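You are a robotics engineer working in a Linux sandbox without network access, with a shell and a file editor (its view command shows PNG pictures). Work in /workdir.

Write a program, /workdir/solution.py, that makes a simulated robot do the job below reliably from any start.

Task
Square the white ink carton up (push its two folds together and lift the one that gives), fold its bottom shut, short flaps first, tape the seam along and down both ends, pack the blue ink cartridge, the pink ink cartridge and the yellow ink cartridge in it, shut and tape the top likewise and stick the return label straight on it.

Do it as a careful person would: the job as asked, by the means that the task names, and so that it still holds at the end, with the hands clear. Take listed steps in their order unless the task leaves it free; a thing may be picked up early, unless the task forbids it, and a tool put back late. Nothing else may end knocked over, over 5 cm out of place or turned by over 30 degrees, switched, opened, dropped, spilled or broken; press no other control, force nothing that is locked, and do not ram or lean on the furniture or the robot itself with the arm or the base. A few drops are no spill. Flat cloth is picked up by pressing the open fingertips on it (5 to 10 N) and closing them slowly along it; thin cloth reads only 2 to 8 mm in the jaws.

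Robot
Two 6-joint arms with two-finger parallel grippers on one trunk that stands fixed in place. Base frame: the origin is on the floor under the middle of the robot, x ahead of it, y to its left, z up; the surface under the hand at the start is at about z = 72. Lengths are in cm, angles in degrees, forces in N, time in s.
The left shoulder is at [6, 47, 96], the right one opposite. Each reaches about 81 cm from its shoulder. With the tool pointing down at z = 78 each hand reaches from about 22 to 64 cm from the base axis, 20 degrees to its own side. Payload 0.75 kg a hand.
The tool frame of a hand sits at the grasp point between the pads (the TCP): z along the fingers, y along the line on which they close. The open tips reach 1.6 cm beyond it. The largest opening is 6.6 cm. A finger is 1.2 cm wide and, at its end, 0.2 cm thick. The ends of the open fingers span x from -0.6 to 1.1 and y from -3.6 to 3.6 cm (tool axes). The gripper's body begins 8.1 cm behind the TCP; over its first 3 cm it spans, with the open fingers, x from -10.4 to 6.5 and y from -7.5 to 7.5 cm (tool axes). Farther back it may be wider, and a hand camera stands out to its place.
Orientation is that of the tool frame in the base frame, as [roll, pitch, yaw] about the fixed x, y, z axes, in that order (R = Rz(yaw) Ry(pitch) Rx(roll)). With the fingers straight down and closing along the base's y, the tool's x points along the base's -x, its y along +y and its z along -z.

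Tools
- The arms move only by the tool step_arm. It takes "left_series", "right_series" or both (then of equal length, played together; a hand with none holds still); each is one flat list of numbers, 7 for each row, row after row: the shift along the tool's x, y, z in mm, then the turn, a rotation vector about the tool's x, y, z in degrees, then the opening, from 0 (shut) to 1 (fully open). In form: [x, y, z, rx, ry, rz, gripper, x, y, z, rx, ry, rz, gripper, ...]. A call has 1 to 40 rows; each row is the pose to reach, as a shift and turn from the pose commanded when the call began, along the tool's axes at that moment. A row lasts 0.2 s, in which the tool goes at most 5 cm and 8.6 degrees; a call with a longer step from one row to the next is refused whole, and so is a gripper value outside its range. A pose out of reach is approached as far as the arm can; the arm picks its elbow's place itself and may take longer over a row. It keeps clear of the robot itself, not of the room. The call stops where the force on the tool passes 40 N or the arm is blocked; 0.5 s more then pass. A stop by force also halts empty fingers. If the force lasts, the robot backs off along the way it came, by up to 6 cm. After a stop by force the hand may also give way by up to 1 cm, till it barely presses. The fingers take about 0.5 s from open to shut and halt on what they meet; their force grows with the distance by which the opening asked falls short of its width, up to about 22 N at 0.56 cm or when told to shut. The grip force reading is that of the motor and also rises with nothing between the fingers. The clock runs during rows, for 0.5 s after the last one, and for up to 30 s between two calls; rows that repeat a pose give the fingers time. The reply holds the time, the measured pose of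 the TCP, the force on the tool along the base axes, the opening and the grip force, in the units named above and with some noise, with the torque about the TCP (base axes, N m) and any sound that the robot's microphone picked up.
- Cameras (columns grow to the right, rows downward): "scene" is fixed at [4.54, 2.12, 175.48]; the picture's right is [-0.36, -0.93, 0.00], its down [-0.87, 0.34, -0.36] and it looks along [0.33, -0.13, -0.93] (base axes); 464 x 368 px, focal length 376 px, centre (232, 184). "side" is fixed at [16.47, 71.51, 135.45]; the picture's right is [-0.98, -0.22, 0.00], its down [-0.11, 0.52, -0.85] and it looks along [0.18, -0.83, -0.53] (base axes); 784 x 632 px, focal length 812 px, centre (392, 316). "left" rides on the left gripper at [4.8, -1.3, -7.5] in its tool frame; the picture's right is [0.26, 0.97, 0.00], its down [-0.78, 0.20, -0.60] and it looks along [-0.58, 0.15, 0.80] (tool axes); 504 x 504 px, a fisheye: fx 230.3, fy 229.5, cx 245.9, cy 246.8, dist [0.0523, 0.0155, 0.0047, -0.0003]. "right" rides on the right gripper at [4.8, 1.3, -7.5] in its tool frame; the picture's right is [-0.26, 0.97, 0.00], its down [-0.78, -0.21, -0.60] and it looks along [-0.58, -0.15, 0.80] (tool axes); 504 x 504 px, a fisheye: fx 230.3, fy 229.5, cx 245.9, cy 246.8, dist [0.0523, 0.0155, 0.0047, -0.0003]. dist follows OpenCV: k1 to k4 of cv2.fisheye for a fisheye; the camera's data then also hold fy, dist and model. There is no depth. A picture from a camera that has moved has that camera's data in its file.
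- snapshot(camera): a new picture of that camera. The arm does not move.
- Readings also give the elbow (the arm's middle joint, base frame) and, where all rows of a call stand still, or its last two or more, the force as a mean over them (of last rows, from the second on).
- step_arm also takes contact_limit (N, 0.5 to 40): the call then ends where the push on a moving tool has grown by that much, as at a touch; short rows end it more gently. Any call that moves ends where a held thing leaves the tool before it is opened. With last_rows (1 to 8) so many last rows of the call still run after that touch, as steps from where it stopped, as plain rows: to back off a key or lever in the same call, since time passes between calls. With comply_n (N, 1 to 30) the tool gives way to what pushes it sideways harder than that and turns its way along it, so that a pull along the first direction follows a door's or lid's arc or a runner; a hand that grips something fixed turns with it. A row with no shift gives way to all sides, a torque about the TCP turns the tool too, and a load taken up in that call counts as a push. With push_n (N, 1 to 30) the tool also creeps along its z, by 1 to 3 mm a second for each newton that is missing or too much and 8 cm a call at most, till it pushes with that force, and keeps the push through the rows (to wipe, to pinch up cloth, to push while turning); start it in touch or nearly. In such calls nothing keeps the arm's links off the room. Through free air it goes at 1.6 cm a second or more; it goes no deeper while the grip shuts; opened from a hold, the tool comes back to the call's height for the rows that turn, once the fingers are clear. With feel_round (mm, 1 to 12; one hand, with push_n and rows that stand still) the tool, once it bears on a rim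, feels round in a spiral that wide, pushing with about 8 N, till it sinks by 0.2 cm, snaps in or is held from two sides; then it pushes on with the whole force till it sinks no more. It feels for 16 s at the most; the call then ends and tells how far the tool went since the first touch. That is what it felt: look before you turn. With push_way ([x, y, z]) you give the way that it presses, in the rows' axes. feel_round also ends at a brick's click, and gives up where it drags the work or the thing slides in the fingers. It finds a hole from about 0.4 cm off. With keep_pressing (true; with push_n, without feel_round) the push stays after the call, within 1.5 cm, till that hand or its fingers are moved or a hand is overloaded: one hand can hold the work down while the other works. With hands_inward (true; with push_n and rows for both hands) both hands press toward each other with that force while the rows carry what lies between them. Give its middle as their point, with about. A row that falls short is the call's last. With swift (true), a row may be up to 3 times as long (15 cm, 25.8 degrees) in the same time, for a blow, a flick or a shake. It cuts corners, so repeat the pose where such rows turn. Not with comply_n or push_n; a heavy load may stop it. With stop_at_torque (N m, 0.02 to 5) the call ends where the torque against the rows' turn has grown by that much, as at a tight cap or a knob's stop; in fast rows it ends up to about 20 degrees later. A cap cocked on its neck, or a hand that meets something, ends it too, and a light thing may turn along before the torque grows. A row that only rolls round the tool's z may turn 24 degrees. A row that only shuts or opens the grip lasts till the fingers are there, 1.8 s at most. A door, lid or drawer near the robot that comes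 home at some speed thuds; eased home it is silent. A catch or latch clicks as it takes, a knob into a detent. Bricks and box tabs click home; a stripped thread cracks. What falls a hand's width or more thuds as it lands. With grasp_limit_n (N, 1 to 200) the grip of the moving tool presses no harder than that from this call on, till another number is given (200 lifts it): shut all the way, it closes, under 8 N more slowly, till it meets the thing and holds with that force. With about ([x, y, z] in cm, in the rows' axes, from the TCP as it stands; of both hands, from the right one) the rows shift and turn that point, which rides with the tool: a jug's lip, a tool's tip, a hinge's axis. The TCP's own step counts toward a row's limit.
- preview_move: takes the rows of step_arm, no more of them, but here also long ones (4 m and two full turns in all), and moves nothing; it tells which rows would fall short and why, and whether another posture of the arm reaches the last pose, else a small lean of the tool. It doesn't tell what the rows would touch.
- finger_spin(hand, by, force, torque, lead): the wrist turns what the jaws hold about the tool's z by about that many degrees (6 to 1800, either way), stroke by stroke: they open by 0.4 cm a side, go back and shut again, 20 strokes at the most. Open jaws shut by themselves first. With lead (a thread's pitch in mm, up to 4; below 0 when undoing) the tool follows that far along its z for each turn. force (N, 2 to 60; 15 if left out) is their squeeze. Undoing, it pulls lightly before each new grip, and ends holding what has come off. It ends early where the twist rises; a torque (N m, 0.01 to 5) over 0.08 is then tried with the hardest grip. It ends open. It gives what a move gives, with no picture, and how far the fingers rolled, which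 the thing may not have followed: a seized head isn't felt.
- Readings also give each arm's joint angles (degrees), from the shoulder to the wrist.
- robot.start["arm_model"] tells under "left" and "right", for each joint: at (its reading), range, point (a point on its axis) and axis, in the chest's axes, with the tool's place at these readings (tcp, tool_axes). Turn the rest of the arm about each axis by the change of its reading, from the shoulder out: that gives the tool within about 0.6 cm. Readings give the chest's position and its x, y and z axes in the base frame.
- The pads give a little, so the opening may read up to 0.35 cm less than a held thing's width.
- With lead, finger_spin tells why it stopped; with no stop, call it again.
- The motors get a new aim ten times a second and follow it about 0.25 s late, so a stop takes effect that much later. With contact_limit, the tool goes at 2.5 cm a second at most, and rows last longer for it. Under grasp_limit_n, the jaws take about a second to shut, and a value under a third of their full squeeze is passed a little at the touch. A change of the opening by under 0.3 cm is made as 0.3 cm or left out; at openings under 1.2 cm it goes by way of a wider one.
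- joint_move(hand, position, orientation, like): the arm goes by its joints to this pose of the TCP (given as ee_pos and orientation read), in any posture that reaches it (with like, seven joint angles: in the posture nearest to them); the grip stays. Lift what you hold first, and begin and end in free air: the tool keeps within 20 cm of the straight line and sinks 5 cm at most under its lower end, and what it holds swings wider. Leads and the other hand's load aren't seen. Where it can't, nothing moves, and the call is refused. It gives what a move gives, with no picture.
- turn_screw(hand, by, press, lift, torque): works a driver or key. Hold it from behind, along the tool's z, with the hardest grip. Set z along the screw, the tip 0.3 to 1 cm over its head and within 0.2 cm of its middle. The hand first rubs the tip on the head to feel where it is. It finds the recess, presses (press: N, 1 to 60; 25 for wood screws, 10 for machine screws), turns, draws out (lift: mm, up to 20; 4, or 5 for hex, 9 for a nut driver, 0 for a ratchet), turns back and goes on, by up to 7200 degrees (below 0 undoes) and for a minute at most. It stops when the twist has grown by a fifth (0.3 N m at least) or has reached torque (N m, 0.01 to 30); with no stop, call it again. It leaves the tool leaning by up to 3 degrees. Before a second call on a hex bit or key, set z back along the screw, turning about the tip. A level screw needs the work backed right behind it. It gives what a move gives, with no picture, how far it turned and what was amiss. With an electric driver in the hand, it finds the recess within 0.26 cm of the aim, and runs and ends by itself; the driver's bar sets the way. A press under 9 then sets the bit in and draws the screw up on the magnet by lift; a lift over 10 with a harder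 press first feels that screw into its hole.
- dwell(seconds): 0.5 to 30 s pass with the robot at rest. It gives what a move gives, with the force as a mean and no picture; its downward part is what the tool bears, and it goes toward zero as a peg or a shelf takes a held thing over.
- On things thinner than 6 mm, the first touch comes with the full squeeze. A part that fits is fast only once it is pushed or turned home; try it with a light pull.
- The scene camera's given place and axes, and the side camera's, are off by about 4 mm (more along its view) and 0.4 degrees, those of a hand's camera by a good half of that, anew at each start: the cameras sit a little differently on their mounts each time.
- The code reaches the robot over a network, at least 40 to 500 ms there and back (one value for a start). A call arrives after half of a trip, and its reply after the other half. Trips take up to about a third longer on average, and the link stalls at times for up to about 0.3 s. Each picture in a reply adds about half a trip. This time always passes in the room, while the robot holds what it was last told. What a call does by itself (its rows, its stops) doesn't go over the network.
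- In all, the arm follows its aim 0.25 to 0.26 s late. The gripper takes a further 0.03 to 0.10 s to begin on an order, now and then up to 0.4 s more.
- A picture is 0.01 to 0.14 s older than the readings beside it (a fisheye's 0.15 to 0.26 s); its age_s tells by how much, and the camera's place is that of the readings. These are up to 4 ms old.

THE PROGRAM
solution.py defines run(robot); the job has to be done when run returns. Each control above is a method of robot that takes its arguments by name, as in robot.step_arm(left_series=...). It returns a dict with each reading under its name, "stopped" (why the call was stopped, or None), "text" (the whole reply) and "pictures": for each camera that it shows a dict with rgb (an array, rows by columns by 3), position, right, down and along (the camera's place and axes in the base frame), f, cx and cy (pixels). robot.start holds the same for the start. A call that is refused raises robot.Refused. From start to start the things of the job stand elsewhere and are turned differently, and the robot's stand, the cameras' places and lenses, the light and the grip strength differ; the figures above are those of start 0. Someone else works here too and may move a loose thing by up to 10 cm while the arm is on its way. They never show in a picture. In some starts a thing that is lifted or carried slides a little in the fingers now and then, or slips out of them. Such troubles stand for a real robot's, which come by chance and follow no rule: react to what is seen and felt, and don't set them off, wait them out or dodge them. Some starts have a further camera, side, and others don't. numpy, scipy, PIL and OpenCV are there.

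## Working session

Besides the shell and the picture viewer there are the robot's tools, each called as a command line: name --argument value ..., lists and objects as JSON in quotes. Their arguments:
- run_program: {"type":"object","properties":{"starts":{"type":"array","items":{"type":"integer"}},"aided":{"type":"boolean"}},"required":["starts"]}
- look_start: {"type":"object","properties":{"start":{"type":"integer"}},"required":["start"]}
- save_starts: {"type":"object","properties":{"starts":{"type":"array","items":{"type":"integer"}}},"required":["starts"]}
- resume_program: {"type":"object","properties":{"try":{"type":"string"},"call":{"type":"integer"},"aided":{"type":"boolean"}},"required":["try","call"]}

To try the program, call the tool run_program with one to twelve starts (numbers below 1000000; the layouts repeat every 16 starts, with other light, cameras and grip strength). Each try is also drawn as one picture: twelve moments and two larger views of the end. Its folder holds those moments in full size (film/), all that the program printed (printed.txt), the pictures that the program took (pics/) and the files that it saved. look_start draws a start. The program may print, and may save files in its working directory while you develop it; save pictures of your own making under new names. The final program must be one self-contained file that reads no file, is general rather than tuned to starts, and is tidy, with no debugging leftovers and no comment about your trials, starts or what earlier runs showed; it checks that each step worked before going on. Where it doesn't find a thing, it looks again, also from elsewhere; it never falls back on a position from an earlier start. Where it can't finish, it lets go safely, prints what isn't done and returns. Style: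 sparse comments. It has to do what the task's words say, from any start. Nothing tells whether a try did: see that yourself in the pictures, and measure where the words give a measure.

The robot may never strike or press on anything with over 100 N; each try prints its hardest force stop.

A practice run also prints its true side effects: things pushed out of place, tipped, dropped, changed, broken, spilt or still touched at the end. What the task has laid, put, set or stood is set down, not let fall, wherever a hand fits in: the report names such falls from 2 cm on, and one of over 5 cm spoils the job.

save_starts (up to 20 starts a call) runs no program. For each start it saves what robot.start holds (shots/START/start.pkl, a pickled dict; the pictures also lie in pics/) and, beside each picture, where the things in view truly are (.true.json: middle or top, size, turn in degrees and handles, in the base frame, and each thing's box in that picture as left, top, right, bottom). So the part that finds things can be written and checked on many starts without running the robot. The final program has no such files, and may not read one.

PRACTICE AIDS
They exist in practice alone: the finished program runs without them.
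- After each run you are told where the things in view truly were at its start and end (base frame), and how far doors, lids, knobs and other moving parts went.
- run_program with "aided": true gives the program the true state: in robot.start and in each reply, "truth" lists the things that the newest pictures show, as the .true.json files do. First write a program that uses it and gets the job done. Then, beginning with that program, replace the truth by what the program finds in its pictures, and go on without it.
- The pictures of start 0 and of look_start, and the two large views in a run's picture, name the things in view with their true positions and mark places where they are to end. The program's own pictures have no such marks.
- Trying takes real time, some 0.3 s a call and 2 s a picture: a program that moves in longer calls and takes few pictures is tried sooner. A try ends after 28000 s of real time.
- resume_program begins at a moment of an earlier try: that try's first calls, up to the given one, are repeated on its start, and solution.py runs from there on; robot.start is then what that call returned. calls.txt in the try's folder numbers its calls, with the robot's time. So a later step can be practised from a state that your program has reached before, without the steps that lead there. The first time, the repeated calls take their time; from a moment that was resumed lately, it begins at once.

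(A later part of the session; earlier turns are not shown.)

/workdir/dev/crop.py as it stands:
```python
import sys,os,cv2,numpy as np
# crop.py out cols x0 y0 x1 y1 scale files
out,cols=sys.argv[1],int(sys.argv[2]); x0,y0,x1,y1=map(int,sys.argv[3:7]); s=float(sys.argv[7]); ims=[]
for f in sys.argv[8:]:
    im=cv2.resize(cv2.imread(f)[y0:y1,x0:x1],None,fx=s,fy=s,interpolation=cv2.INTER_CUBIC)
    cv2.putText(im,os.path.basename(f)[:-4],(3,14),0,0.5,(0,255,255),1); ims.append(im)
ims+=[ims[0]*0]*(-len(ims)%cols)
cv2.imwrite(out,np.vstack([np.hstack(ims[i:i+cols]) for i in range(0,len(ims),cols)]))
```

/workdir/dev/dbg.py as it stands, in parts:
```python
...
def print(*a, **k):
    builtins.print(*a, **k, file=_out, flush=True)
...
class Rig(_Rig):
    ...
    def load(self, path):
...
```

View /tmp/a.png

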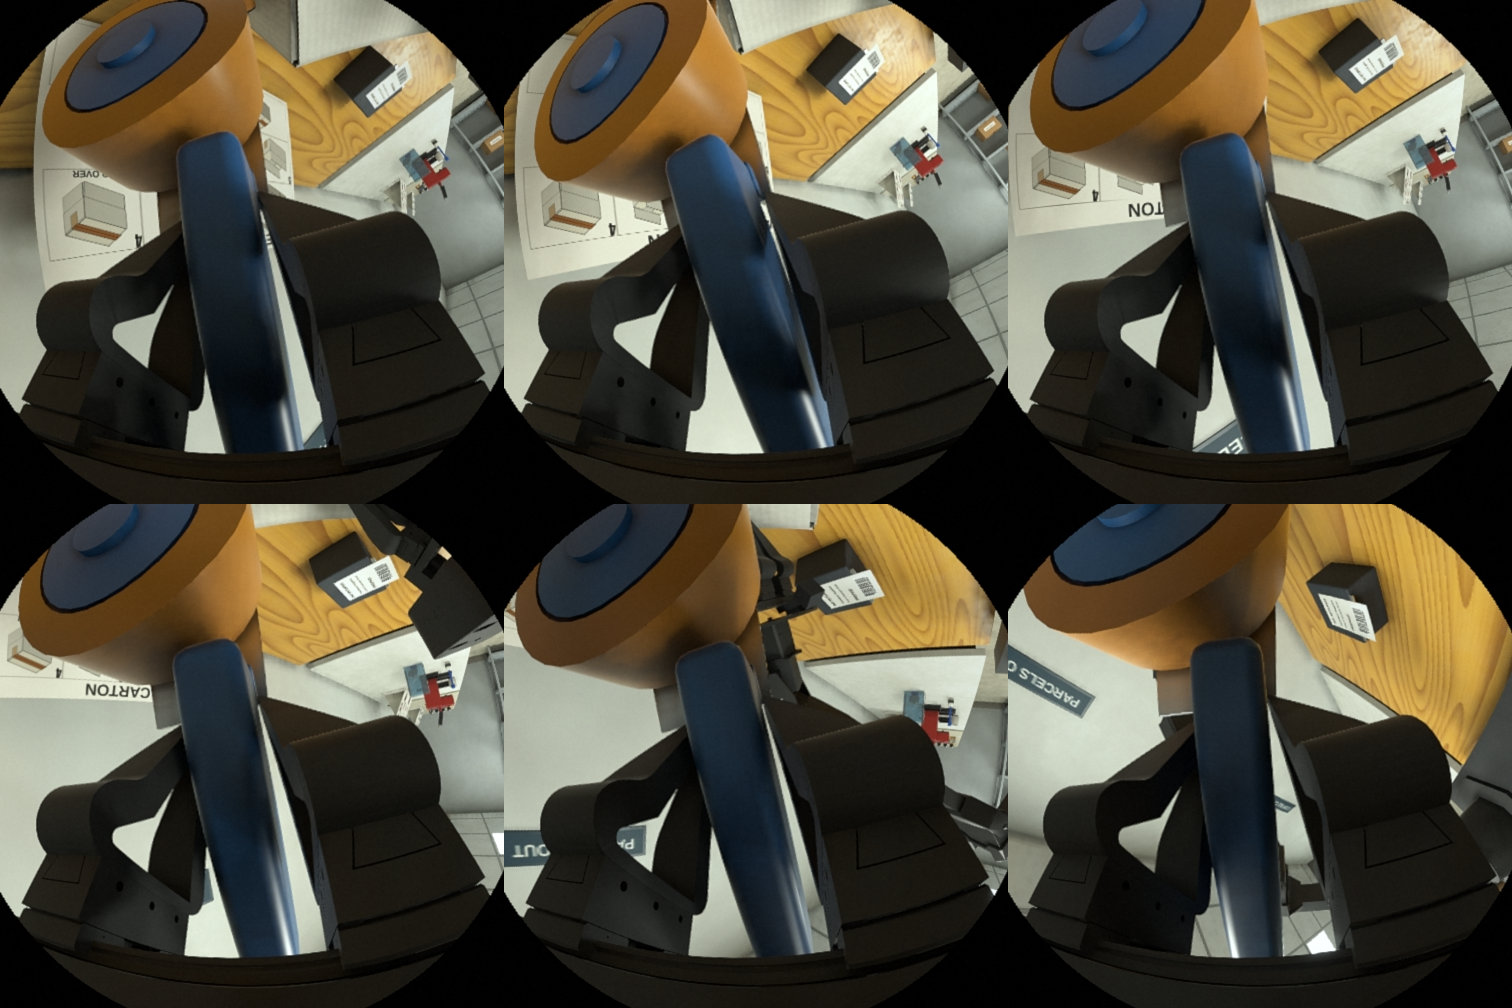

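```bash
cd /workdir; python3 - <<'E'
import pickle
d=pickle.load(open('runs/078_start0/366taped_side.pkl','rb'))
for t in d['truth']:
    if 'flap' not in t['name'] and 'wall' not in t['name']: print(t)
E
sed -n '/^#247/,/^#249/p' runs/078_start0/replies.txt | cut -c1-250; sed -n '/^#246/,/^#247/p' runs/078_start0/replies.txt | cut -c1-250
```

```text
{'name': 'white ink carton', 'centre': [37.1, -14.4, 84.6], 'size': [22.0, 10.1, 0.4], 'yaw': -37.0, 'tilt': 90, 'foot_top_z': [79.6, 89.7]}
{'name': 'blue ink cartridge', 'centre': [24.3, -34.0, 74.6], 'size': [3.0, 9.0, 5.2], 'yaw': 3.0, 'tilt': 0, 'foot_top_z': [72.0, 77.2]}
{'name': 'white ink carton inside', 'top': [41.7, -8.3, 89.1], 'size': [20.8, 13.8], 'yaw': -37.0}
{'name': 'pink ink cartridge', 'centre': [45.3, -34.6, 74.6], 'size': [3.0, 9.0, 5.2], 'yaw': -123.0, 'tilt': 0, 'foot_top_z': [72.0, 77.2]}
{'name': 'yellow ink cartridge', 'centre': [35.0, -33.7, 74.6], 'size': [3.0, 9.0, 5.2], 'yaw': 21.0, 'tilt': 0, 'foot_top_z': [72.0, 77.2]}
{'name': 'return label', 'centre': [45.3, 25.5, 79.5], 'size': [7.6, 11.4, 0.0], 'yaw': -90.0, 'tilt': 0, 'foot_top_z': [79.4, 79.6]}
{'name': 'blue tape gun', 'centre': [22.7, 2.8, 109.9], 'size': [30.7, 12.5, 5.8], 'yaw': -41.0, 'tilt': 93, 'foot_top_z': [93.5, 126.3], 'handles': [[17.9, 7.2, 116.8]]}
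#246
time_s: 622.1
left_ee_pos: [37.89, -5.4, 91.71]
left_orientation: [-178.0, 39.5, 146.0]
left_force: [0.3, 0.1, 14.1]
left_ft_torque: [-0.02, -0.07, 0.04]
left_opening: 6.51
left_grip_force: 0.1
left_joint angles: [64.0, 33.8, 0.0, 76.7, -28.6, 36.7, 47.4]
left_elbow: [15.51, 27.62, 117.61]
right_ee_pos: [58.77, -18.6, 107.89]
right_orientation: [153.3, 38.3, -147.5]
right_force: [9.2, -1.0, -2.1]
right_ft_torque: [-0.4, -0.46, 0.22]
right_opening: 2.35
right_grip_force: 21.9
right_joint angles: [17.2, 31.4, 0.0, 52.1, 37.9, 70.6, -29.3]
right_elbow: [25.79, -40.9, 118.49]
right joints allow a turn about the tool's z of: [200.0, -140.0]
chest position: [-0.02, -0.01, 96.0]
chest axes: [[1.0, 0.0, 0.0], [0.0, 1.0, 0.0001], [0.0, -0.0001, 1.0]]
heard: rip

#248
time_s: 624.6
left_ee_pos: [37.89, -5.4, 91.71]
left_orientation: [-178.0, 39.5, 146.0]
left_force: [-0.9, 0.6, 14.9]
left_ft_torque: [-0.01, -0.08, -0.02]
left_opening: 6.51
left_grip_force: 0.0
left_joint angles: [64.0, 33.8, 0.0, 76.7, -28.6, 36.7, 47.4]
left_elbow: [15.51, 27.62, 117.61]
right_ee_pos: [58.91, -18.45, 107.0]
right_orientation: [152.1, 40.5, -149.0]
right_force: [7.2, -1.5, -4.1]
right_ft_torque: [-0.46, -0.63, 0.15]
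right_opening: 2.35
right_grip_force: 21.7
right_joint angles: [17.0, 29.9, 0.0, 57.4, 40.6, 65.7, -32.6]
right_elbow: [25.19, -41.09, 119.0]
right joints allow a turn about the tool's z of: [200.0, -140.0]
chest position: [-0.02, -0.01, 96.0]
chest axes: [[1.0, 0.0, 0.0], [0.0, 1.0, 0.0001], [0.0, -0.0001, 1.0]]
heard: rip

#250
time_s: 627.1
left_ee_pos: [37.89, -5.4, 91.71]
left_orientation: [-178.0, 39.5, 146.0]
left_force: [-0.5, -0.2, 14.8]
left_ft_torque: [-0.01, -0.07, -0.04]
left_opening: 6.51
left_grip_force: 0.0
left_joint angles: [64.0, 33.8, 0.0, 76.7, -28.6, 36.7, 47.4]
left_elbow: [15.51, 27.62, 117.61]
right_ee_pos: [59.0, -18.39, 107.48]
right_orientation: [150.5, 42.6, -150.7]
right_force: [4.8, -2.4, -4.2]
right_ft_torque: [-0.42, -0.57, 0.12]
right_opening: 2.35
right_grip_force: 21.5
right_joint angles: [16.7, 28.7, 0.0, 59.7, 42.9, 63.2, -34.4]
right_elbow: [24.8, -41.39, 119.41]
right joints allow a turn about the tool's z of: [200.0, -140.0]
chest position: [-0.02, -0.01, 96.0]
chest axes: [[1.0, 0.0, 0.0], [0.0, 1.0, 0.0001], [0.0, -0.0001, 1.0]]

#252
time_s: 630.8
left_ee_pos: [37.89, -5.4, 91.71]
left_orientation: [-177.9, 39.5, 146.0]
left_force: [-0.3, -0.3, 13.9]
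left_ft_torque: [-0.02, -0.04, 0.01]
left_opening: 6.51
left_grip_force: 0.1
left_joint angles: [64.0, 33.8, 0.0, 76.7, -28.6, 36.7, 47.4]
left_elbow: [15.51, 27.62, 117.61]
right_ee_pos: [59.32, -19.64, 110.59]
right_orientation: [158.3, 46.2, -146.2]
right_force: [6.4, 1.0, -1.8]
right_ft_torque: [0.0, 0.07, 0.09]
right_opening: 2.27
right_grip_force: 22.1
right_joint angles: [16.6, 25.9, 0.0, 58.2, 38.5, 62.5, -34.5]
right_elbow: [23.68, -41.7, 120.39]
right joints allow a turn about the tool's z of: [210.0, -140.0]
chest position: [-0.03, 0.0, 96.0]
chest axes: [[1.0, 0.0, 0.0001], [0.0, 1.0, 0.0], [-0.0001, 0.0, 1.0]]

#254
time_s: 633.6
left_ee_pos: [37.9, -5.4, 91.71]
left_orientation: [-177.9, 39.5, 146.0]
left_force: [0.2, -0.8, 14.8]
left_ft_torque: [-0.02, -0.07, -0.04]
left_opening: 6.51
left_grip_force: 0.1
left_joint angles: [64.0, 33.8, 0.0, 76.7, -28.6, 36.7, 47.4]
left_elbow: [15.51, 27.62, 117.61]
right_ee_pos: [57.98, -18.31, 110.76]
right_orientation: [158.0, 46.4, -146.1]
right_force: [7.3, 2.1, -0.8]
right_ft_torque: [0.03, 0.1, 0.06]
right_opening: 2.24
right_grip_force: 22.0
right_joint angles: [18.4, 23.8, 0.0, 61.4, 38.3, 60.5, -33.9]
right_elbow: [22.69, -41.41, 120.99]
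right joints allow a turn about the tool's z of: [210.0, -140.0]
chest position: [-0.03, 0.0, 96.0]
chest axes: [[1.0, 0.0, 0.0001], [0.0, 1.0, 0.0], [-0.0001, 0.0, 1.0]]

#256
time_s: 637.3
left_ee_pos: [37.9, -5.4, 91.71]
left_orientation: [-177.9, 39.5, 146.0]
left_force: [-0.4, -0.2, 13.8]
left_ft_torque: [-0.03, -0.03, -0.03]
left_opening: 6.51
left_grip_force: 0.0
left_joint angles: [64.0, 33.8, 0.0, 76.7, -28.6, 36.7, 47.4]
left_elbow: [15.51, 27.62, 117.61]
right_ee_pos: [55.24, -16.45, 111.34]
right_orientation: [164.1, 47.4, -141.9]
right_force: [1.2, 0.8, -4.7]
right_ft_torque: [0.08, -0.04, -0.05]
right_opening: 2.24
right_grip_force: 22.4
right_joint angles: [22.9, 18.4, 0.0, 68.2, 33.2, 55.2, -32.1]
right_elbow: [19.88, -41.12, 122.59]
right joints allow a turn about the tool's z of: [200.0, -140.0]
chest position: [-0.03, 0.0, 96.0]
chest axes: [[1.0, 0.0, 0.0001], [0.0, 1.0, 0.0], [-0.0001, 0.0, 1.0]]

#258
time_s: 640.2
left_ee_pos: [37.9, -5.4, 91.71]
left_orientation: [-177.9, 39.5, 146.0]
left_force: [1.5, -1.4, 14.3]
left_ft_torque: [-0.03, -0.03, 0.01]
left_opening: 6.51
left_grip_force: 0.1
left_joint angles: [64.0, 33.8, 0.0, 76.7, -28.6, 36.7, 47.4]
left_elbow: [15.51, 27.62, 117.61]
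right_ee_pos: [54.69, -15.74, 110.28]
right_orientation: [163.9, 46.9, -141.5]
right_force: [2.1, 1.0, 1.6]
right_ft_torque: [0.12, 0.07, -0.04]
right_opening: 2.24
right_grip_force: 22.0
right_joint angles: [23.8, 18.2, 0.0, 70.3, 33.5, 53.8, -32.6]
right_elbow: [19.7, -40.92, 122.61]
right joints allow a turn about the tool's z of: [200.0, -140.0]
chest position: [-0.03, 0.0, 96.0]
chest axes: [[1.0, 0.0, 0.0001], [0.0, 1.0, 0.0], [-0.0001, 0.0, 1.0]]
heard: rip

#260
time_s: 642.9
left_ee_pos: [37.9, -5.4, 91.71]
left_orientation: [-177.9, 39.5, 146.0]
left_force: [0.8, -1.5, 14.3]
left_ft_torque: [0.0, -0.06, 0.03]
left_opening: 6.51
left_grip_force: 0.1
left_joint angles: [64.0, 33.8, 0.0, 76.7, -28.6, 36.7, 47.4]
left_elbow: [15.51, 27.62, 117.61]
right_ee_pos: [55.27, -16.35, 109.74]
right_orientation: [163.0, 46.6, -142.4]
right_force: [-3.5, -0.9, -2.9]
right_ft_torque: [0.34, 0.16, -0.1]
right_opening: 2.19
right_grip_force: 22.0
right_joint angles: [22.8, 18.9, 0.0, 70.3, 34.7, 54.0, -33.6]
right_elbow: [20.2, -41.1, 122.5]
right joints allow a turn about the tool's z of: [210.0, -140.0]
chest position: [-0.03, 0.0, 96.0]
chest axes: [[1.0, 0.0, 0.0002], [0.0, 1.0, 0.0], [-0.0002, 0.0, 1.0]]
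heard: rip

#262
time_s: 645.8
left_ee_pos: [37.9, -5.4, 91.71]
left_orientation: [-177.9, 39.5, 146.0]
left_force: [-0.1, -0.3, 13.4]
left_ft_torque: [-0.01, -0.06, 0.0]
left_opening: 6.51
left_grip_force: 0.0
left_joint angles: [64.0, 33.8, 0.0, 76.7, -28.6, 36.7, 47.4]
left_elbow: [15.51, 27.62, 117.61]
right_ee_pos: [56.14, -17.78, 109.77]
right_orientation: [162.6, 48.3, -142.5]
right_force: [3.5, 1.4, 1.1]
right_ft_torque: [0.06, 0.32, 0.06]
right_opening: 2.19
right_grip_force: 21.8
right_joint angles: [20.4, 18.9, 0.0, 71.1, 37.9, 53.7, -37.9]
right_elbow: [20.4, -41.59, 122.41]
right joints allow a turn about the tool's z of: [210.0, -130.0]
chest position: [-0.03, 0.0, 96.0]
chest axes: [[1.0, 0.0, 0.0002], [0.0, 1.0, 0.0], [-0.0002, 0.0, 1.0]]

#264
time_s: 649.3
left_ee_pos: [37.9, -5.4, 91.71]
left_orientation: [-177.9, 39.5, 146.0]
left_force: [-0.9, -0.4, 14.0]
left_ft_torque: [-0.03, -0.06, 0.0]
left_opening: 6.51
left_grip_force: 0.0
left_joint angles: [64.0, 33.8, 0.0, 76.7, -28.6, 36.7, 47.4]
left_elbow: [15.51, 27.62, 117.61]
right_ee_pos: [53.7, -15.81, 110.09]
right_orientation: [167.9, 49.0, -138.9]
right_force: [6.4, 2.0, 2.8]
right_ft_torque: [-0.01, 0.31, 0.1]
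right_opening: 2.19
right_grip_force: 21.8
right_joint angles: [25.0, 14.8, 0.0, 76.4, 32.8, 48.5, -34.7]
right_elbow: [18.1, -41.31, 123.5]
right joints allow a turn about the tool's z of: [210.0, -140.0]
chest position: [-0.03, 0.0, 96.0]
chest axes: [[1.0, 0.0, 0.0002], [0.0, 1.0, 0.0], [-0.0002, 0.0, 1.0]]
heard: rip, rip

#266
time_s: 651.8
left_ee_pos: [37.9, -5.4, 91.71]
left_orientation: [-177.9, 39.5, 146.0]
left_force: [0.1, -0.8, 14.2]
left_ft_torque: [-0.04, -0.06, -0.04]
left_opening: 6.51
left_grip_force: 0.1
left_joint angles: [64.0, 33.8, 0.0, 76.7, -28.6, 36.7, 47.4]
left_elbow: [15.51, 27.62, 117.61]
right_ee_pos: [53.31, -15.99, 110.11]
right_orientation: [167.6, 49.8, -139.3]
right_force: [0.4, -0.6, 0.8]
right_ft_torque: [0.23, 0.08, -0.09]
right_opening: 2.19
right_grip_force: 21.4
right_joint angles: [25.0, 13.6, 0.0, 78.4, 33.9, 47.1, -35.7]
right_elbow: [17.59, -41.61, 123.81]
right joints allow a turn about the tool's z of: [210.0, -140.0]
chest position: [-0.03, 0.0, 96.0]
chest axes: [[1.0, 0.0, 0.0002], [0.0, 1.0, 0.0], [-0.0002, 0.0, 1.0]]

#268
time_s: 654.4
left_ee_pos: [37.9, -5.4, 91.71]
left_orientation: [-177.9, 39.5, 146.0]
left_force: [1.3, -1.3, 13.9]
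left_ft_torque: [-0.02, -0.05, 0.03]
left_opening: 6.51
left_grip_force: 0.1
left_joint angles: [64.0, 33.8, 0.0, 76.7, -28.6, 36.7, 47.4]
left_elbow: [15.51, 27.62, 117.61]
right_ee_pos: [53.36, -16.04, 110.05]
right_orientation: [167.1, 49.4, -139.7]
right_force: [1.2, 0.1, 2.0]
right_ft_torque: [0.18, 0.39, 0.09]
right_opening: 2.19
right_grip_force: 21.5
right_joint angles: [24.8, 13.8, 0.0, 78.0, 33.9, 47.7, -35.4]
right_elbow: [17.81, -41.6, 123.72]
right joints allow a turn about the tool's z of: [210.0, -140.0]
chest position: [-0.03, 0.0, 96.0]
chest axes: [[1.0, 0.0, 0.0002], [0.0, 1.0, 0.0], [-0.0002, 0.0, 1.0]]

#270
time_s: 658.2
left_ee_pos: [37.9, -5.4, 91.71]
left_orientation: [-177.9, 39.5, 146.0]
left_force: [-0.4, -0.7, 14.1]
left_ft_torque: [-0.06, -0.04, -0.02]
left_opening: 6.51
left_grip_force: 0.1
left_joint angles: [64.0, 33.8, 0.0, 76.7, -28.6, 36.7, 47.3]
left_elbow: [15.51, 27.62, 117.61]
right_ee_pos: [50.21, -13.43, 110.4]
right_orientation: [175.1, 50.3, -133.4]
right_force: [2.8, 1.3, 1.4]
right_ft_torque: [0.07, 0.05, -0.05]
right_opening: 2.19
right_grip_force: 21.5
right_joint angles: [31.4, 9.7, 0.0, 83.0, 25.2, 41.7, -29.5]
right_elbow: [15.3, -41.31, 124.6]
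right joints allow a turn about the tool's z of: [200.0, -140.0]
chest position: [-0.03, 0.0, 96.0]
chest axes: [[1.0, 0.0, 0.0002], [0.0, 1.0, 0.0], [-0.0002, 0.0, 1.0]]
heard: rip

#272
time_s: 660.7
left_ee_pos: [37.9, -5.4, 91.71]
left_orientation: [-177.9, 39.5, 146.0]
left_force: [0.1, -0.6, 13.7]
left_ft_torque: [-0.01, -0.06, -0.04]
left_opening: 6.51
left_grip_force: 0.1
left_joint angles: [64.0, 33.8, 0.0, 76.7, -28.6, 36.7, 47.3]
left_elbow: [15.51, 27.62, 117.61]
right_ee_pos: [50.1, -13.47, 110.41]
right_orientation: [174.9, 50.5, -133.6]
right_force: [0.1, 0.4, 0.9]
right_ft_torque: [0.0, 0.2, 0.0]
right_opening: 2.19
right_grip_force: 22.2
right_joint angles: [31.4, 9.4, 0.0, 83.6, 25.6, 41.3, -29.7]
right_elbow: [15.2, -41.39, 124.61]
right joints allow a turn about the tool's z of: [200.0, -140.0]
chest position: [-0.03, 0.0, 96.0]
chest axes: [[1.0, 0.0, 0.0002], [0.0, 1.0, 0.0], [-0.0002, 0.0, 1.0]]

#274
time_s: 663.2
left_ee_pos: [37.9, -5.4, 91.71]
left_orientation: [-177.9, 39.5, 146.0]
left_force: [-0.1, -0.3, 13.6]
left_ft_torque: [0.0, -0.1, 0.02]
left_opening: 6.51
left_grip_force: 0.1
left_joint angles: [64.0, 33.8, 0.0, 76.7, -28.6, 36.7, 47.3]
left_elbow: [15.51, 27.62, 117.61]
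right_ee_pos: [50.08, -13.44, 110.42]
right_orientation: [175.1, 50.6, -133.2]
right_force: [0.2, 0.2, -1.1]
right_ft_torque: [0.08, 0.15, 0.01]
right_opening: 2.19
right_grip_force: 22.0
right_joint angles: [31.4, 9.4, 0.0, 83.6, 25.8, 41.3, -30.2]
right_elbow: [15.2, -41.39, 124.61]
right joints allow a turn about the tool's z of: [200.0, -140.0]
chest position: [-0.03, 0.0, 96.0]
chest axes: [[1.0, 0.0, 0.0002], [0.0, 1.0, 0.0], [-0.0002, 0.0, 1.0]]

#276
time_s: 667.1
left_ee_pos: [37.9, -5.4, 91.71]
left_orientation: [-178.0, 39.5, 146.0]
left_force: [0.3, -1.3, 13.8]
left_ft_torque: [-0.02, -0.08, -0.02]
left_opening: 6.51
left_grip_force: 0.0
left_joint angles: [64.0, 33.8, 0.0, 76.7, -28.6, 36.7, 47.3]
left_elbow: [15.51, 27.62, 117.61]
right_ee_pos: [46.73, -10.85, 110.59]
right_orientation: [-177.7, 50.7, -128.4]
right_force: [3.4, 1.3, 2.3]
right_ft_torque: [-0.01, 0.35, 0.02]
right_opening: 2.19
right_grip_force: 22.0
right_joint angles: [38.8, 6.4, 0.0, 87.3, 12.7, 36.8, -18.4]
right_elbow: [13.21, -41.21, 125.2]
right joints allow a turn about the tool's z of: [190.0, -150.0]
chest position: [-0.04, 0.0, 96.0]
chest axes: [[1.0, 0.0, 0.0002], [0.0, 1.0, 0.0], [-0.0002, 0.0, 1.0]]

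#278
time_s: 669.6
left_ee_pos: [37.9, -5.4, 91.71]
left_orientation: [-178.0, 39.5, 146.0]
left_force: [0.1, -0.6, 14.7]
left_ft_torque: [-0.05, -0.07, -0.02]
left_opening: 6.51
left_grip_force: 0.1
left_joint angles: [64.0, 33.8, 0.0, 76.7, -28.6, 36.7, 47.3]
left_elbow: [15.51, 27.62, 117.61]
right_ee_pos: [46.8, -10.94, 110.59]
right_orientation: [-178.1, 50.9, -128.8]
right_force: [3.9, 2.7, 1.3]
right_ft_torque: [0.0, 0.38, 0.04]
right_opening: 2.19
right_grip_force: 21.3
right_joint angles: [38.6, 6.3, 0.0, 87.5, 13.3, 36.5, -18.8]
right_elbow: [13.19, -41.31, 125.21]
right joints allow a turn about the tool's z of: [190.0, -150.0]
chest position: [-0.04, 0.0, 96.0]
chest axes: [[1.0, 0.0, 0.0002], [0.0, 1.0, 0.0], [-0.0002, 0.0, 1.0]]

#280
time_s: 672.1
left_ee_pos: [37.9, -5.4, 91.71]
left_orientation: [-178.0, 39.5, 146.0]
left_force: [0.0, -0.8, 13.6]
left_ft_torque: [-0.03, -0.05, 0.0]
left_opening: 6.51
left_grip_force: 0.0
left_joint angles: [64.0, 33.8, 0.0, 76.7, -28.6, 36.7, 47.3]
left_elbow: [15.51, 27.62, 117.61]
right_ee_pos: [46.79, -11.09, 110.61]
right_orientation: [-178.2, 51.2, -128.7]
right_force: [-0.3, -0.9, -1.6]
right_ft_torque: [0.34, 0.08, -0.01]
right_opening: 2.19
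right_grip_force: 22.0
right_joint angles: [38.3, 5.9, 0.0, 88.1, 14.0, 36.1, -19.6]
right_elbow: [13.09, -41.4, 125.21]
right joints allow a turn about the tool's z of: [190.0, -150.0]
chest position: [-0.03, 0.0, 96.0]
chest axes: [[1.0, 0.0, 0.0002], [0.0, 1.0, 0.0], [-0.0002, 0.0, 1.0]]

#282
time_s: 674.8
left_ee_pos: [37.88, -5.42, 94.92]
left_orientation: [-178.1, 39.2, 145.6]
left_force: [1.6, -2.7, -0.7]
left_ft_torque: [-0.03, 0.02, 0.0]
left_opening: 6.59
left_grip_force: 0.1
left_joint angles: [64.0, 31.9, 0.0, 73.5, -25.4, 41.4, 43.1]
left_elbow: [15.2, 28.2, 118.29]
right_ee_pos: [46.78, -11.09, 110.62]
right_orientation: [-178.1, 51.2, -128.7]
< truncated lines 422-4805 >
... -0.19, 91.37]
left_orientation: [-140.1, -2.1, 178.8]
left_force: [2.0, -1.9, 12.5]
left_ft_torque: [-0.16, 0.02, 0.01]
left_opening: 0.0
left_grip_force: 16.4
left_joint angles: [42.6, 36.2, 0.0, 73.3, 40.4, 50.5, 21.2]
left_elbow: [22.6, 31.8, 116.71]
right_ee_pos: [20.93, 4.79, 101.92]
right_orientation: [-88.7, 38.4, -37.5]
right_force: [-1.4, 1.1, -4.6]
right_ft_torque: [0.5, 0.29, 0.0]
right_opening: 2.24
right_grip_force: 22.3
right_joint angles: [86.0, 17.9, 0.0, 116.8, 43.5, -55.0, -80.9]
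right_elbow: [6.99, -32.11, 122.72]
right joints allow a turn about the tool's z of: [250.0, -90.0]
chest position: [-0.03, 0.0, 96.0]
chest axes: [[1.0, 0.0, 0.0001], [0.0, 1.0, 0.0], [-0.0001, 0.0, 1.0]]

#661
time_s: 1344.0
left_ee_pos: [42.55, -0.19, 91.37]
left_orientation: [-140.1, -2.1, 178.8]
left_force: [1.6, -1.8, 12.5]
left_ft_torque: [-0.16, -0.02, 0.02]
left_opening: 0.0
left_grip_force: 16.1
left_joint angles: [42.6, 36.2, 0.0, 73.3, 40.4, 50.5, 21.2]
left_elbow: [22.6, 31.8, 116.71]
right_ee_pos: [20.35, 4.04, 101.85]
right_orientation: [-88.3, 38.0, -37.4]
right_force: [-1.4, 3.5, -5.9]
right_ft_torque: [0.46, 0.25, -0.15]
right_opening: 2.24
right_grip_force: 22.0
right_joint angles: [86.9, 17.2, 0.0, 118.6, 43.9, -56.5, -80.9]
right_elbow: [6.82, -32.48, 122.91]
right joints allow a turn about the tool's z of: [250.0, -90.0]
chest position: [-0.03, 0.0, 96.0]
chest axes: [[1.0, 0.0, 0.0001], [0.0, 1.0, 0.0], [-0.0001, 0.0, 1.0]]

#663
time_s: 1346.5
left_ee_pos: [42.55, -0.19, 91.37]
left_orientation: [-140.1, -2.1, 178.8]
left_force: [0.6, -1.1, 13.4]
left_ft_torque: [-0.16, 0.0, 0.07]
left_opening: 0.0
left_grip_force: 15.9
left_joint angles: [42.6, 36.2, 0.0, 73.3, 40.4, 50.5, 21.2]
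left_elbow: [22.6, 31.8, 116.71]
right_ee_pos: [20.25, 3.57, 101.72]
right_orientation: [-88.7, 37.8, -37.9]
right_force: [-0.6, 0.5, -3.8]
right_ft_torque: [0.15, 0.37, -0.02]
right_opening: 2.24
right_grip_force: 22.0
right_joint angles: [87.1, 16.6, 0.0, 119.6, 44.5, -56.8, -81.2]
right_elbow: [6.71, -32.7, 123.0]
right joints allow a turn about the tool's z of: [250.0, -90.0]
chest position: [-0.03, 0.0, 96.0]
chest axes: [[1.0, 0.0, 0.0001], [0.0, 1.0, 0.0], [-0.0001, 0.0, 1.0]]

#665
time_s: 1350.1
left_ee_pos: [42.55, -0.19, 91.37]
left_orientation: [-140.1, -2.1, 178.8]
left_force: [1.2, -1.6, 13.3]
left_ft_torque: [-0.17, 0.01, 0.01]
left_opening: 0.0
left_grip_force: 16.4
left_joint angles: [42.6, 36.2, 0.0, 73.3, 40.4, 50.5, 21.2]
left_elbow: [22.6, 31.8, 116.71]
right_ee_pos: [22.55, 6.12, 101.44]
right_orientation: [-88.4, 37.6, -38.0]
right_force: [-1.7, 3.9, -4.8]
right_ft_torque: [0.46, 0.36, -0.16]
right_opening: 2.27
right_grip_force: 21.8
right_joint angles: [83.9, 20.9, 0.0, 113.2, 42.2, -54.0, -81.3]
right_elbow: [7.71, -30.79, 121.89]
right joints allow a turn about the tool's z of: [250.0, -90.0]
chest position: [-0.03, 0.0, 96.0]
chest axes: [[1.0, 0.0, 0.0001], [0.0, 1.0, 0.0], [-0.0001, 0.0, 1.0]]

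#667
time_s: 1353.7
left_ee_pos: [42.55, -0.19, 91.37]
left_orientation: [-140.1, -2.1, 178.8]
left_force: [0.8, -0.9, 13.3]
left_ft_torque: [-0.13, 0.02, 0.06]
left_opening: 0.0
left_grip_force: 15.9
left_joint angles: [42.6, 36.2, 0.0, 73.3, 40.4, 50.5, 21.2]
left_elbow: [22.6, 31.8, 116.71]
right_ee_pos: [20.61, 3.46, 101.24]
right_orientation: [-88.6, 37.3, -38.2]
right_force: [-1.8, 0.4, -5.2]
right_ft_torque: [0.46, 0.22, -0.02]
right_opening: 2.3
right_grip_force: 22.3
right_joint angles: [86.7, 17.3, 0.0, 119.8, 43.9, -57.5, -80.8]
right_elbow: [6.81, -32.41, 122.89]
right joints allow a turn about the tool's z of: [250.0, -90.0]
chest position: [-0.03, 0.0, 96.0]
chest axes: [[1.0, 0.0, 0.0001], [0.0, 1.0, 0.0], [-0.0001, 0.0, 1.0]]

#669
time_s: 1356.4
left_ee_pos: [42.55, -0.19, 91.37]
left_orientation: [-140.1, -2.1, 178.8]
left_force: [2.2, -1.4, 13.4]
left_ft_torque: [-0.12, 0.01, 0.04]
left_opening: 0.0
left_grip_force: 16.3
left_joint angles: [42.6, 36.2, 0.0, 73.3, 40.4, 50.5, 21.2]
left_elbow: [22.6, 31.8, 116.71]
right_ee_pos: [20.62, 3.45, 100.7]
right_orientation: [-88.6, 37.2, -38.3]
right_force: [-1.1, 0.5, -5.1]
right_ft_torque: [0.51, 0.19, -0.05]
right_opening: 2.3
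right_grip_force: 21.6
right_joint angles: [86.7, 18.2, 0.0, 120.0, 43.7, -58.3, -80.3]
right_elbow: [6.91, -31.99, 122.6]
right joints allow a turn about the tool's z of: [250.0, -90.0]
chest position: [-0.03, 0.0, 96.0]
chest axes: [[1.0, 0.0, 0.0001], [0.0, 1.0, 0.0], [-0.0001, 0.0, 1.0]]

#671
time_s: 1358.9
left_ee_pos: [42.55, -0.19, 91.37]
left_orientation: [-140.1, -2.1, 178.8]
left_force: [2.0, -2.0, 12.8]
left_ft_torque: [-0.11, 0.01, 0.04]
left_opening: 0.0
left_grip_force: 16.3
left_joint angles: [42.6, 36.2, 0.0, 73.3, 40.4, 50.5, 21.3]
left_elbow: [22.6, 31.8, 116.71]
right_ee_pos: [20.66, 3.53, 100.39]
right_orientation: [-88.3, 36.6, -38.1]
right_force: [-2.8, 3.4, -5.4]
right_ft_torque: [0.52, 0.26, -0.14]
right_opening: 2.32
right_grip_force: 22.5
right_joint angles: [86.6, 18.8, 0.0, 120.0, 43.0, -58.8, -80.2]
right_elbow: [6.88, -31.69, 122.5]
right joints allow a turn about the tool's z of: [250.0, -90.0]
chest position: [-0.03, 0.0, 96.0]
chest axes: [[1.0, 0.0, 0.0002], [0.0, 1.0, 0.0], [-0.0002, 0.0, 1.0]]

#673
time_s: 1362.9
left_ee_pos: [42.55, -0.19, 91.37]
left_orientation: [-140.1, -2.1, 178.8]
left_force: [1.6, -1.4, 12.8]
left_ft_torque: [-0.11, -0.01, 0.03]
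left_opening: 0.0
left_grip_force: 16.0
left_joint angles: [42.6, 36.2, 0.0, 73.3, 40.4, 50.5, 21.3]
left_elbow: [22.6, 31.8, 116.71]
right_ee_pos: [23.51, 6.53, 101.42]
right_orientation: [-88.8, 36.8, -38.7]
right_force: [0.1, -0.3, -4.8]
right_ft_torque: [0.53, 0.22, -0.02]
right_opening: 2.32
right_grip_force: 22.4
right_joint angles: [82.8, 21.6, 0.0, 111.7, 42.0, -52.9, -82.4]
right_elbow: [8.09, -30.51, 121.7]
right joints allow a turn about the tool's z of: [260.0, -90.0]
chest position: [-0.03, 0.0, 96.0]
chest axes: [[1.0, 0.0, 0.0001], [0.0, 1.0, 0.0], [-0.0001, 0.0, 1.0]]

#675
time_s: 1366.2
left_ee_pos: [42.55, -0.19, 91.37]
left_orientation: [-140.1, -2.1, 178.8]
left_force: [2.1, -0.8, 13.5]
left_ft_torque: [-0.11, 0.03, 0.02]
left_opening: 0.0
left_grip_force: 16.3
left_joint angles: [42.6, 36.2, 0.0, 73.3, 40.4, 50.5, 21.3]
left_elbow: [22.6, 31.8, 116.71]
right_ee_pos: [23.62, 6.56, 98.74]
right_orientation: [-89.0, 37.0, -38.9]
right_force: [-1.1, 2.2, -4.5]
right_ft_torque: [0.59, 0.22, -0.13]
right_opening: 2.32
right_grip_force: 21.5
right_joint angles: [82.7, 25.3, 0.0, 112.2, 40.1, -55.9, -78.8]
right_elbow: [8.31, -28.9, 120.6]
right joints allow a turn about the tool's z of: [250.0, -90.0]
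chest position: [-0.03, 0.0, 96.0]
chest axes: [[1.0, 0.0, 0.0002], [0.0, 1.0, 0.0], [-0.0002, 0.0, 1.0]]

#679
time_s: 1371.2
left_ee_pos: [42.54, -0.18, 91.37]
left_orientation: [-140.1, -2.1, 178.8]
left_force: [0.8, -1.0, 13.4]
left_ft_torque: [-0.14, -0.03, 0.0]
left_opening: 0.0
left_grip_force: 16.8
left_joint angles: [42.6, 36.2, 0.0, 73.3, 40.4, 50.5, 21.3]
left_elbow: [22.6, 31.8, 116.71]
right_ee_pos: [25.82, 5.09, 102.18]
right_orientation: [-88.9, 51.8, -37.6]
right_force: [-0.4, 1.6, -6.5]
right_ft_torque: [0.32, 0.03, -0.06]
right_opening: 2.32
right_grip_force: 21.6
right_joint angles: [78.5, 18.8, 0.0, 114.3, 36.4, -50.1, -63.9]
right_elbow: [8.98, -32.0, 122.51]
right joints allow a turn about the tool's z of: [240.0, -110.0]
chest position: [-0.03, 0.0, 96.0]
chest axes: [[1.0, 0.0, 0.0001], [0.0, 1.0, 0.0], [-0.0001, 0.0, 1.0]]

#681
time_s: 1374.1
left_ee_pos: [42.54, -0.18, 91.37]
left_orientation: [-140.1, -2.1, 178.8]
left_force: [0.7, -1.1, 13.6]
left_ft_torque: [-0.14, 0.0, 0.03]
left_opening: 0.0
left_grip_force: 15.8
left_joint angles: [42.6, 36.2, 0.0, 73.3, 40.4, 50.5, 21.3]
left_elbow: [22.6, 31.8, 116.71]
right_ee_pos: [24.95, 3.99, 101.37]
right_orientation: [-88.5, 51.9, -37.3]
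right_force: [0.9, 0.7, -6.3]
right_ft_torque: [0.27, 0.05, 0.01]
right_opening: 2.32
right_grip_force: 22.2
right_joint angles: [79.5, 18.3, 0.0, 117.7, 36.0, -52.9, -62.2]
right_elbow: [8.68, -32.21, 122.61]
right joints allow a turn about the tool's z of: [230.0, -110.0]
chest position: [-0.03, 0.0, 96.0]
chest axes: [[1.0, 0.0, 0.0001], [0.0, 1.0, 0.0], [-0.0001, 0.0, 1.0]]

#683
time_s: 1377.3
left_ee_pos: [42.54, -0.18, 91.37]
left_orientation: [-140.1, -2.1, 178.8]
left_force: [1.8, -1.1, 13.5]
left_ft_torque: [-0.18, -0.02, 0.02]
left_opening: 0.0
left_grip_force: 16.4
left_joint angles: [42.6, 36.2, 0.0, 73.3, 40.4, 50.5, 21.3]
left_elbow: [22.6, 31.8, 116.71]
right_ee_pos: [23.93, 2.74, 100.74]
right_orientation: [-88.0, 52.0, -36.6]
right_force: [-0.2, 2.3, -3.7]
right_ft_torque: [0.27, 0.19, -0.04]
right_opening: 2.32
right_grip_force: 22.5
right_joint angles: [80.7, 17.4, 0.0, 121.2, 35.8, -55.7, -60.8]
right_elbow: [8.39, -32.49, 122.8]
right joints allow a turn about the tool's z of: [230.0, -110.0]
chest position: [-0.03, 0.0, 96.0]
chest axes: [[1.0, 0.0, 0.0001], [0.0, 1.0, 0.0], [-0.0001, 0.0, 1.0]]

#685
time_s: 1381.2
left_ee_pos: [42.54, -0.18, 91.37]
left_orientation: [-140.1, -2.1, 178.8]
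left_force: [2.1, -0.8, 12.5]
left_ft_torque: [-0.13, 0.01, 0.02]
left_opening: 0.0
left_grip_force: 16.4
left_joint angles: [42.6, 36.2, 0.0, 73.3, 40.4, 50.5, 21.3]
left_elbow: [22.6, 31.8, 116.71]
right_ee_pos: [19.36, 3.71, 111.61]
right_orientation: [-88.7, 56.5, -36.0]
right_force: [0.3, 2.6, -4.1]
right_ft_torque: [0.22, 0.1, 0.0]
right_opening: 2.32
right_grip_force: 22.1
right_joint angles: [87.8, 4.5, 0.0, 113.5, 55.4, -44.0, -80.2]
right_elbow: [6.29, -38.7, 125.41]
right joints allow a turn about the tool's z of: [250.0, -90.0]
chest position: [-0.03, 0.0, 96.0]
chest axes: [[1.0, 0.0, 0.0001], [0.0, 1.0, 0.0], [-0.0001, 0.0, 1.0]]

#686
time_s: 1383.2
left_ee_pos: [42.35, -0.25, 99.8]
left_orientation: [-140.4, -2.1, 178.7]
left_force: [-0.7, 0.0, -1.4]
left_ft_torque: [0.06, 0.02, -0.02]
left_opening: 0.0
left_grip_force: 16.0
left_joint angles: [42.9, 32.0, 0.0, 64.0, 34.4, 61.4, 31.6]
left_elbow: [21.31, 32.82, 118.3]
right_ee_pos: [19.35, 3.7, 111.63]
right_orientation: [-88.7, 56.5, -36.0]
right_force: [0.4, 2.0, -5.2]
right_ft_torque: [0.21, 0.08, 0.02]
right_opening: 2.32
right_grip_force: 21.7
right_joint angles: [87.8, 4.5, 0.0, 113.5, 55.4, -44.0, -80.2]
right_elbow: [6.29, -38.7, 125.41]
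left joints allow a turn about the tool's z of: [200.0, -140.0]
chest position: [-0.02, 0.0, 96.0]
chest axes: [[1.0, 0.0, 0.0], [0.0, 1.0, 0.0], [0.0, 0.0, 1.0]]

#689
time_s: 1388.1
left_ee_pos: [42.37, -0.28, 99.91]
left_orientation: [-140.3, -2.1, 178.7]
left_force: [-0.1, -0.8, -0.3]
left_ft_torque: [0.03, 0.05, 0.0]
left_opening: 0.0
left_grip_force: 16.4
left_joint angles: [42.9, 31.9, 0.0, 63.9, 34.4, 61.4, 31.5]
left_elbow: [21.31, 32.82, 118.3]
right_ee_pos: [24.79, 2.45, 122.76]
right_orientation: [86.6, 72.4, 149.7]
right_force: [-0.2, 0.2, -4.9]
right_ft_torque: [-0.07, 0.08, 0.11]
right_opening: 2.16
right_grip_force: 22.3
right_joint angles: [73.0, -4.9, 0.0, 102.5, 49.6, -13.2, -31.5]
right_elbow: [7.01, -43.83, 126.39]
right joints allow a turn about the tool's z of: [210.0, -140.0]
chest position: [-0.02, 0.0, 96.0]
chest axes: [[1.0, 0.0, 0.0], [0.0, 1.0, 0.0], [0.0, 0.0, 1.0]]

#690
time_s: 1389.9
left_ee_pos: [42.38, -0.29, 99.93]
left_orientation: [-140.3, -2.0, 178.7]
left_force: [0.2, 0.3, -0.2]
left_ft_torque: [0.03, -0.04, 0.01]
left_opening: 0.0
left_grip_force: 16.3
left_joint angles: [42.9, 31.9, 0.0, 63.9, 34.4, 61.4, 31.5]
left_elbow: [21.31, 32.82, 118.3]
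right_ee_pos: [38.27, -6.35, 124.93]
right_orientation: [98.1, 19.9, 149.2]
right_force: [-0.4, 1.2, -7.5]
right_ft_torque: [0.0, -0.27, -0.11]
right_opening: 2.16
right_grip_force: 21.6
right_joint angles: [48.6, -7.1, 0.0, 95.0, 39.2, 12.5, 30.3]
right_elbow: [7.5, -45.3, 126.5]
chest position: [-0.02, 0.0, 96.0]
chest axes: [[1.0, 0.0, 0.0], [0.0, 1.0, 0.0], [0.0, 0.0, 1.0]]

#691
time_s: 1396.7
left_ee_pos: [42.35, -0.29, 100.02]
left_orientation: [-140.2, -2.0, 178.7]
left_force: [0.9, -0.2, 0.2]
left_ft_torque: [0.02, -0.03, -0.02]
left_opening: 0.0
left_grip_force: 16.6
left_joint angles: [42.9, 31.9, 0.0, 63.8, 34.5, 61.4, 31.5]
left_elbow: [21.31, 32.82, 118.3]
right_ee_pos: [40.83, -48.95, 94.93]
right_orientation: [-179.5, 1.8, 5.2]
right_force: [0.8, 0.3, -3.6]
right_ft_torque: [-0.12, 0.34, -0.01]
right_opening: 2.19
right_grip_force: 22.3
right_joint angles: [-3.3, 3.0, 0.0, 108.0, 0.3, 70.7, 171.4]
right_elbow: [13.49, -47.41, 125.6]
right joints allow a turn about the tool's z of: [0.0, -340.0]
chest position: [-0.01, -0.01, 96.0]
chest axes: [[1.0, 0.0, -0.0001], [0.0, 1.0, 0.0001], [0.0001, -0.0001, 1.0]]

#692
time_s: 1403.5
left_ee_pos: [42.36, -0.29, 100.07]
left_orientation: [-140.2, -1.9, 178.7]
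left_force: [0.5, -0.2, 0.2]
left_ft_torque: [0.04, 0.01, -0.02]
left_opening: 0.0
left_grip_force: 16.2
left_joint angles: [42.9, 31.8, 0.0, 63.8, 34.5, 61.4, 31.5]
left_elbow: [21.31, 32.82, 118.3]
right_ee_pos: [36.26, -48.93, 73.97]
right_orientation: [-179.8, 0.3, 4.8]
right_force: [-4.1, 0.1, 11.7]
right_ft_torque: [0.14, -0.13, 0.0]
right_opening: 2.19
right_grip_force: 21.9
right_joint angles: [-3.8, 23.8, 0.0, 130.8, 0.5, 25.7, 170.9]
right_elbow: [23.49, -48.2, 121.0]
right joints allow a turn about the tool's z of: [0.0, -340.0]
chest position: [-0.04, 0.02, 96.0]
chest axes: [[1.0, 0.0, 0.0002], [0.0, 1.0, -0.0002], [-0.0002, 0.0002, 1.0]]

#693
time_s: 1405.6
left_ee_pos: [42.38, -0.31, 100.06]
left_orientation: [-140.2, -1.9, 178.7]
left_force: [0.2, -0.1, -0.2]
left_mean force: [0.43, -0.47, -0.03]
left_ft_torque: [0.03, 0.0, 0.01]
left_opening: 0.0
left_grip_force: 16.2
left_joint angles: [42.9, 31.8, 0.0, 63.8, 34.5, 61.4, 31.5]
left_elbow: [21.31, 32.82, 118.3]
right_ee_pos: [36.02, -48.89, 73.68]
right_orientation: [-179.6, 1.0, 5.3]
right_force: [-2.3, -0.1, 1.8]
right_mean force: [-1.73, -0.07, 1.41]
right_ft_torque: [-0.03, -0.11, 0.04]
right_opening: 5.29
right_grip_force: 0.1
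right_joint angles: [-3.8, 24.4, 0.0, 130.7, 0.6, 25.8, 170.3]
right_elbow: [23.81, -48.19, 120.89]
right joints allow a turn about the tool's z of: [0.0, -340.0]
chest position: [-0.02, 0.0, 96.0]
chest axes: [[1.0, 0.0, 0.0], [0.0, 1.0, 0.0], [0.0, 0.0, 1.0]]

#694
time_s: 1408.0
left_ee_pos: [42.38, -0.31, 100.08]
left_orientation: [-140.1, -1.9, 178.7]
left_force: [0.4, -0.3, -0.7]
left_ft_torque: [-0.03, 0.0, -0.01]
left_opening: 0.0
left_grip_force: 16.4
left_joint angles: [42.9, 31.8, 0.0, 63.8, 34.5, 61.4, 31.5]
left_elbow: [21.31, 32.81, 118.38]
right_ee_pos: [35.93, -48.75, 83.27]
right_orientation: [-179.5, 1.9, 5.2]
right_force: [4.2, -0.5, -0.2]
right_ft_torque: [0.01, 0.14, 0.0]
right_opening: 5.29
right_grip_force: 0.1
right_joint angles: [-3.5, 7.7, 0.0, 128.6, 0.3, 45.6, 171.0]
right_elbow: [15.92, -47.6, 124.89]
right joints allow a turn about the tool's z of: [0.0, -340.0]
chest position: [-0.02, 0.0, 96.0]
chest axes: [[1.0, 0.0, 0.0], [0.0, 1.0, 0.0], [0.0, 0.0, 1.0]]
```

```bash
cd /workdir; python3 dev/crop.py /tmp/a.png 2 130 60 400 300 2.8 runs/078_start0/p237_scene.png runs/078_start0/356leg_scene.png runs/078_start0/366taped_scene.png runs/078_start0/p374_scene.png 2>&1 | tail -1; ls runs/078_start0/p37*png
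```

```text
TypeError: 'NoneType' object is not subscriptable
runs/078_start0/p375_scene.png
runs/078_start0/p377_scene.png
```

```bash
cd /workdir; python3 dev/crop.py /tmp/a.png 3 170 110 350 270 2.8 runs/078_start0/p237_scene.png runs/078_start0/356leg_scene.png runs/078_start0/p375_scene.png 2>&1 | tail -1
```

```text
(no output)
```

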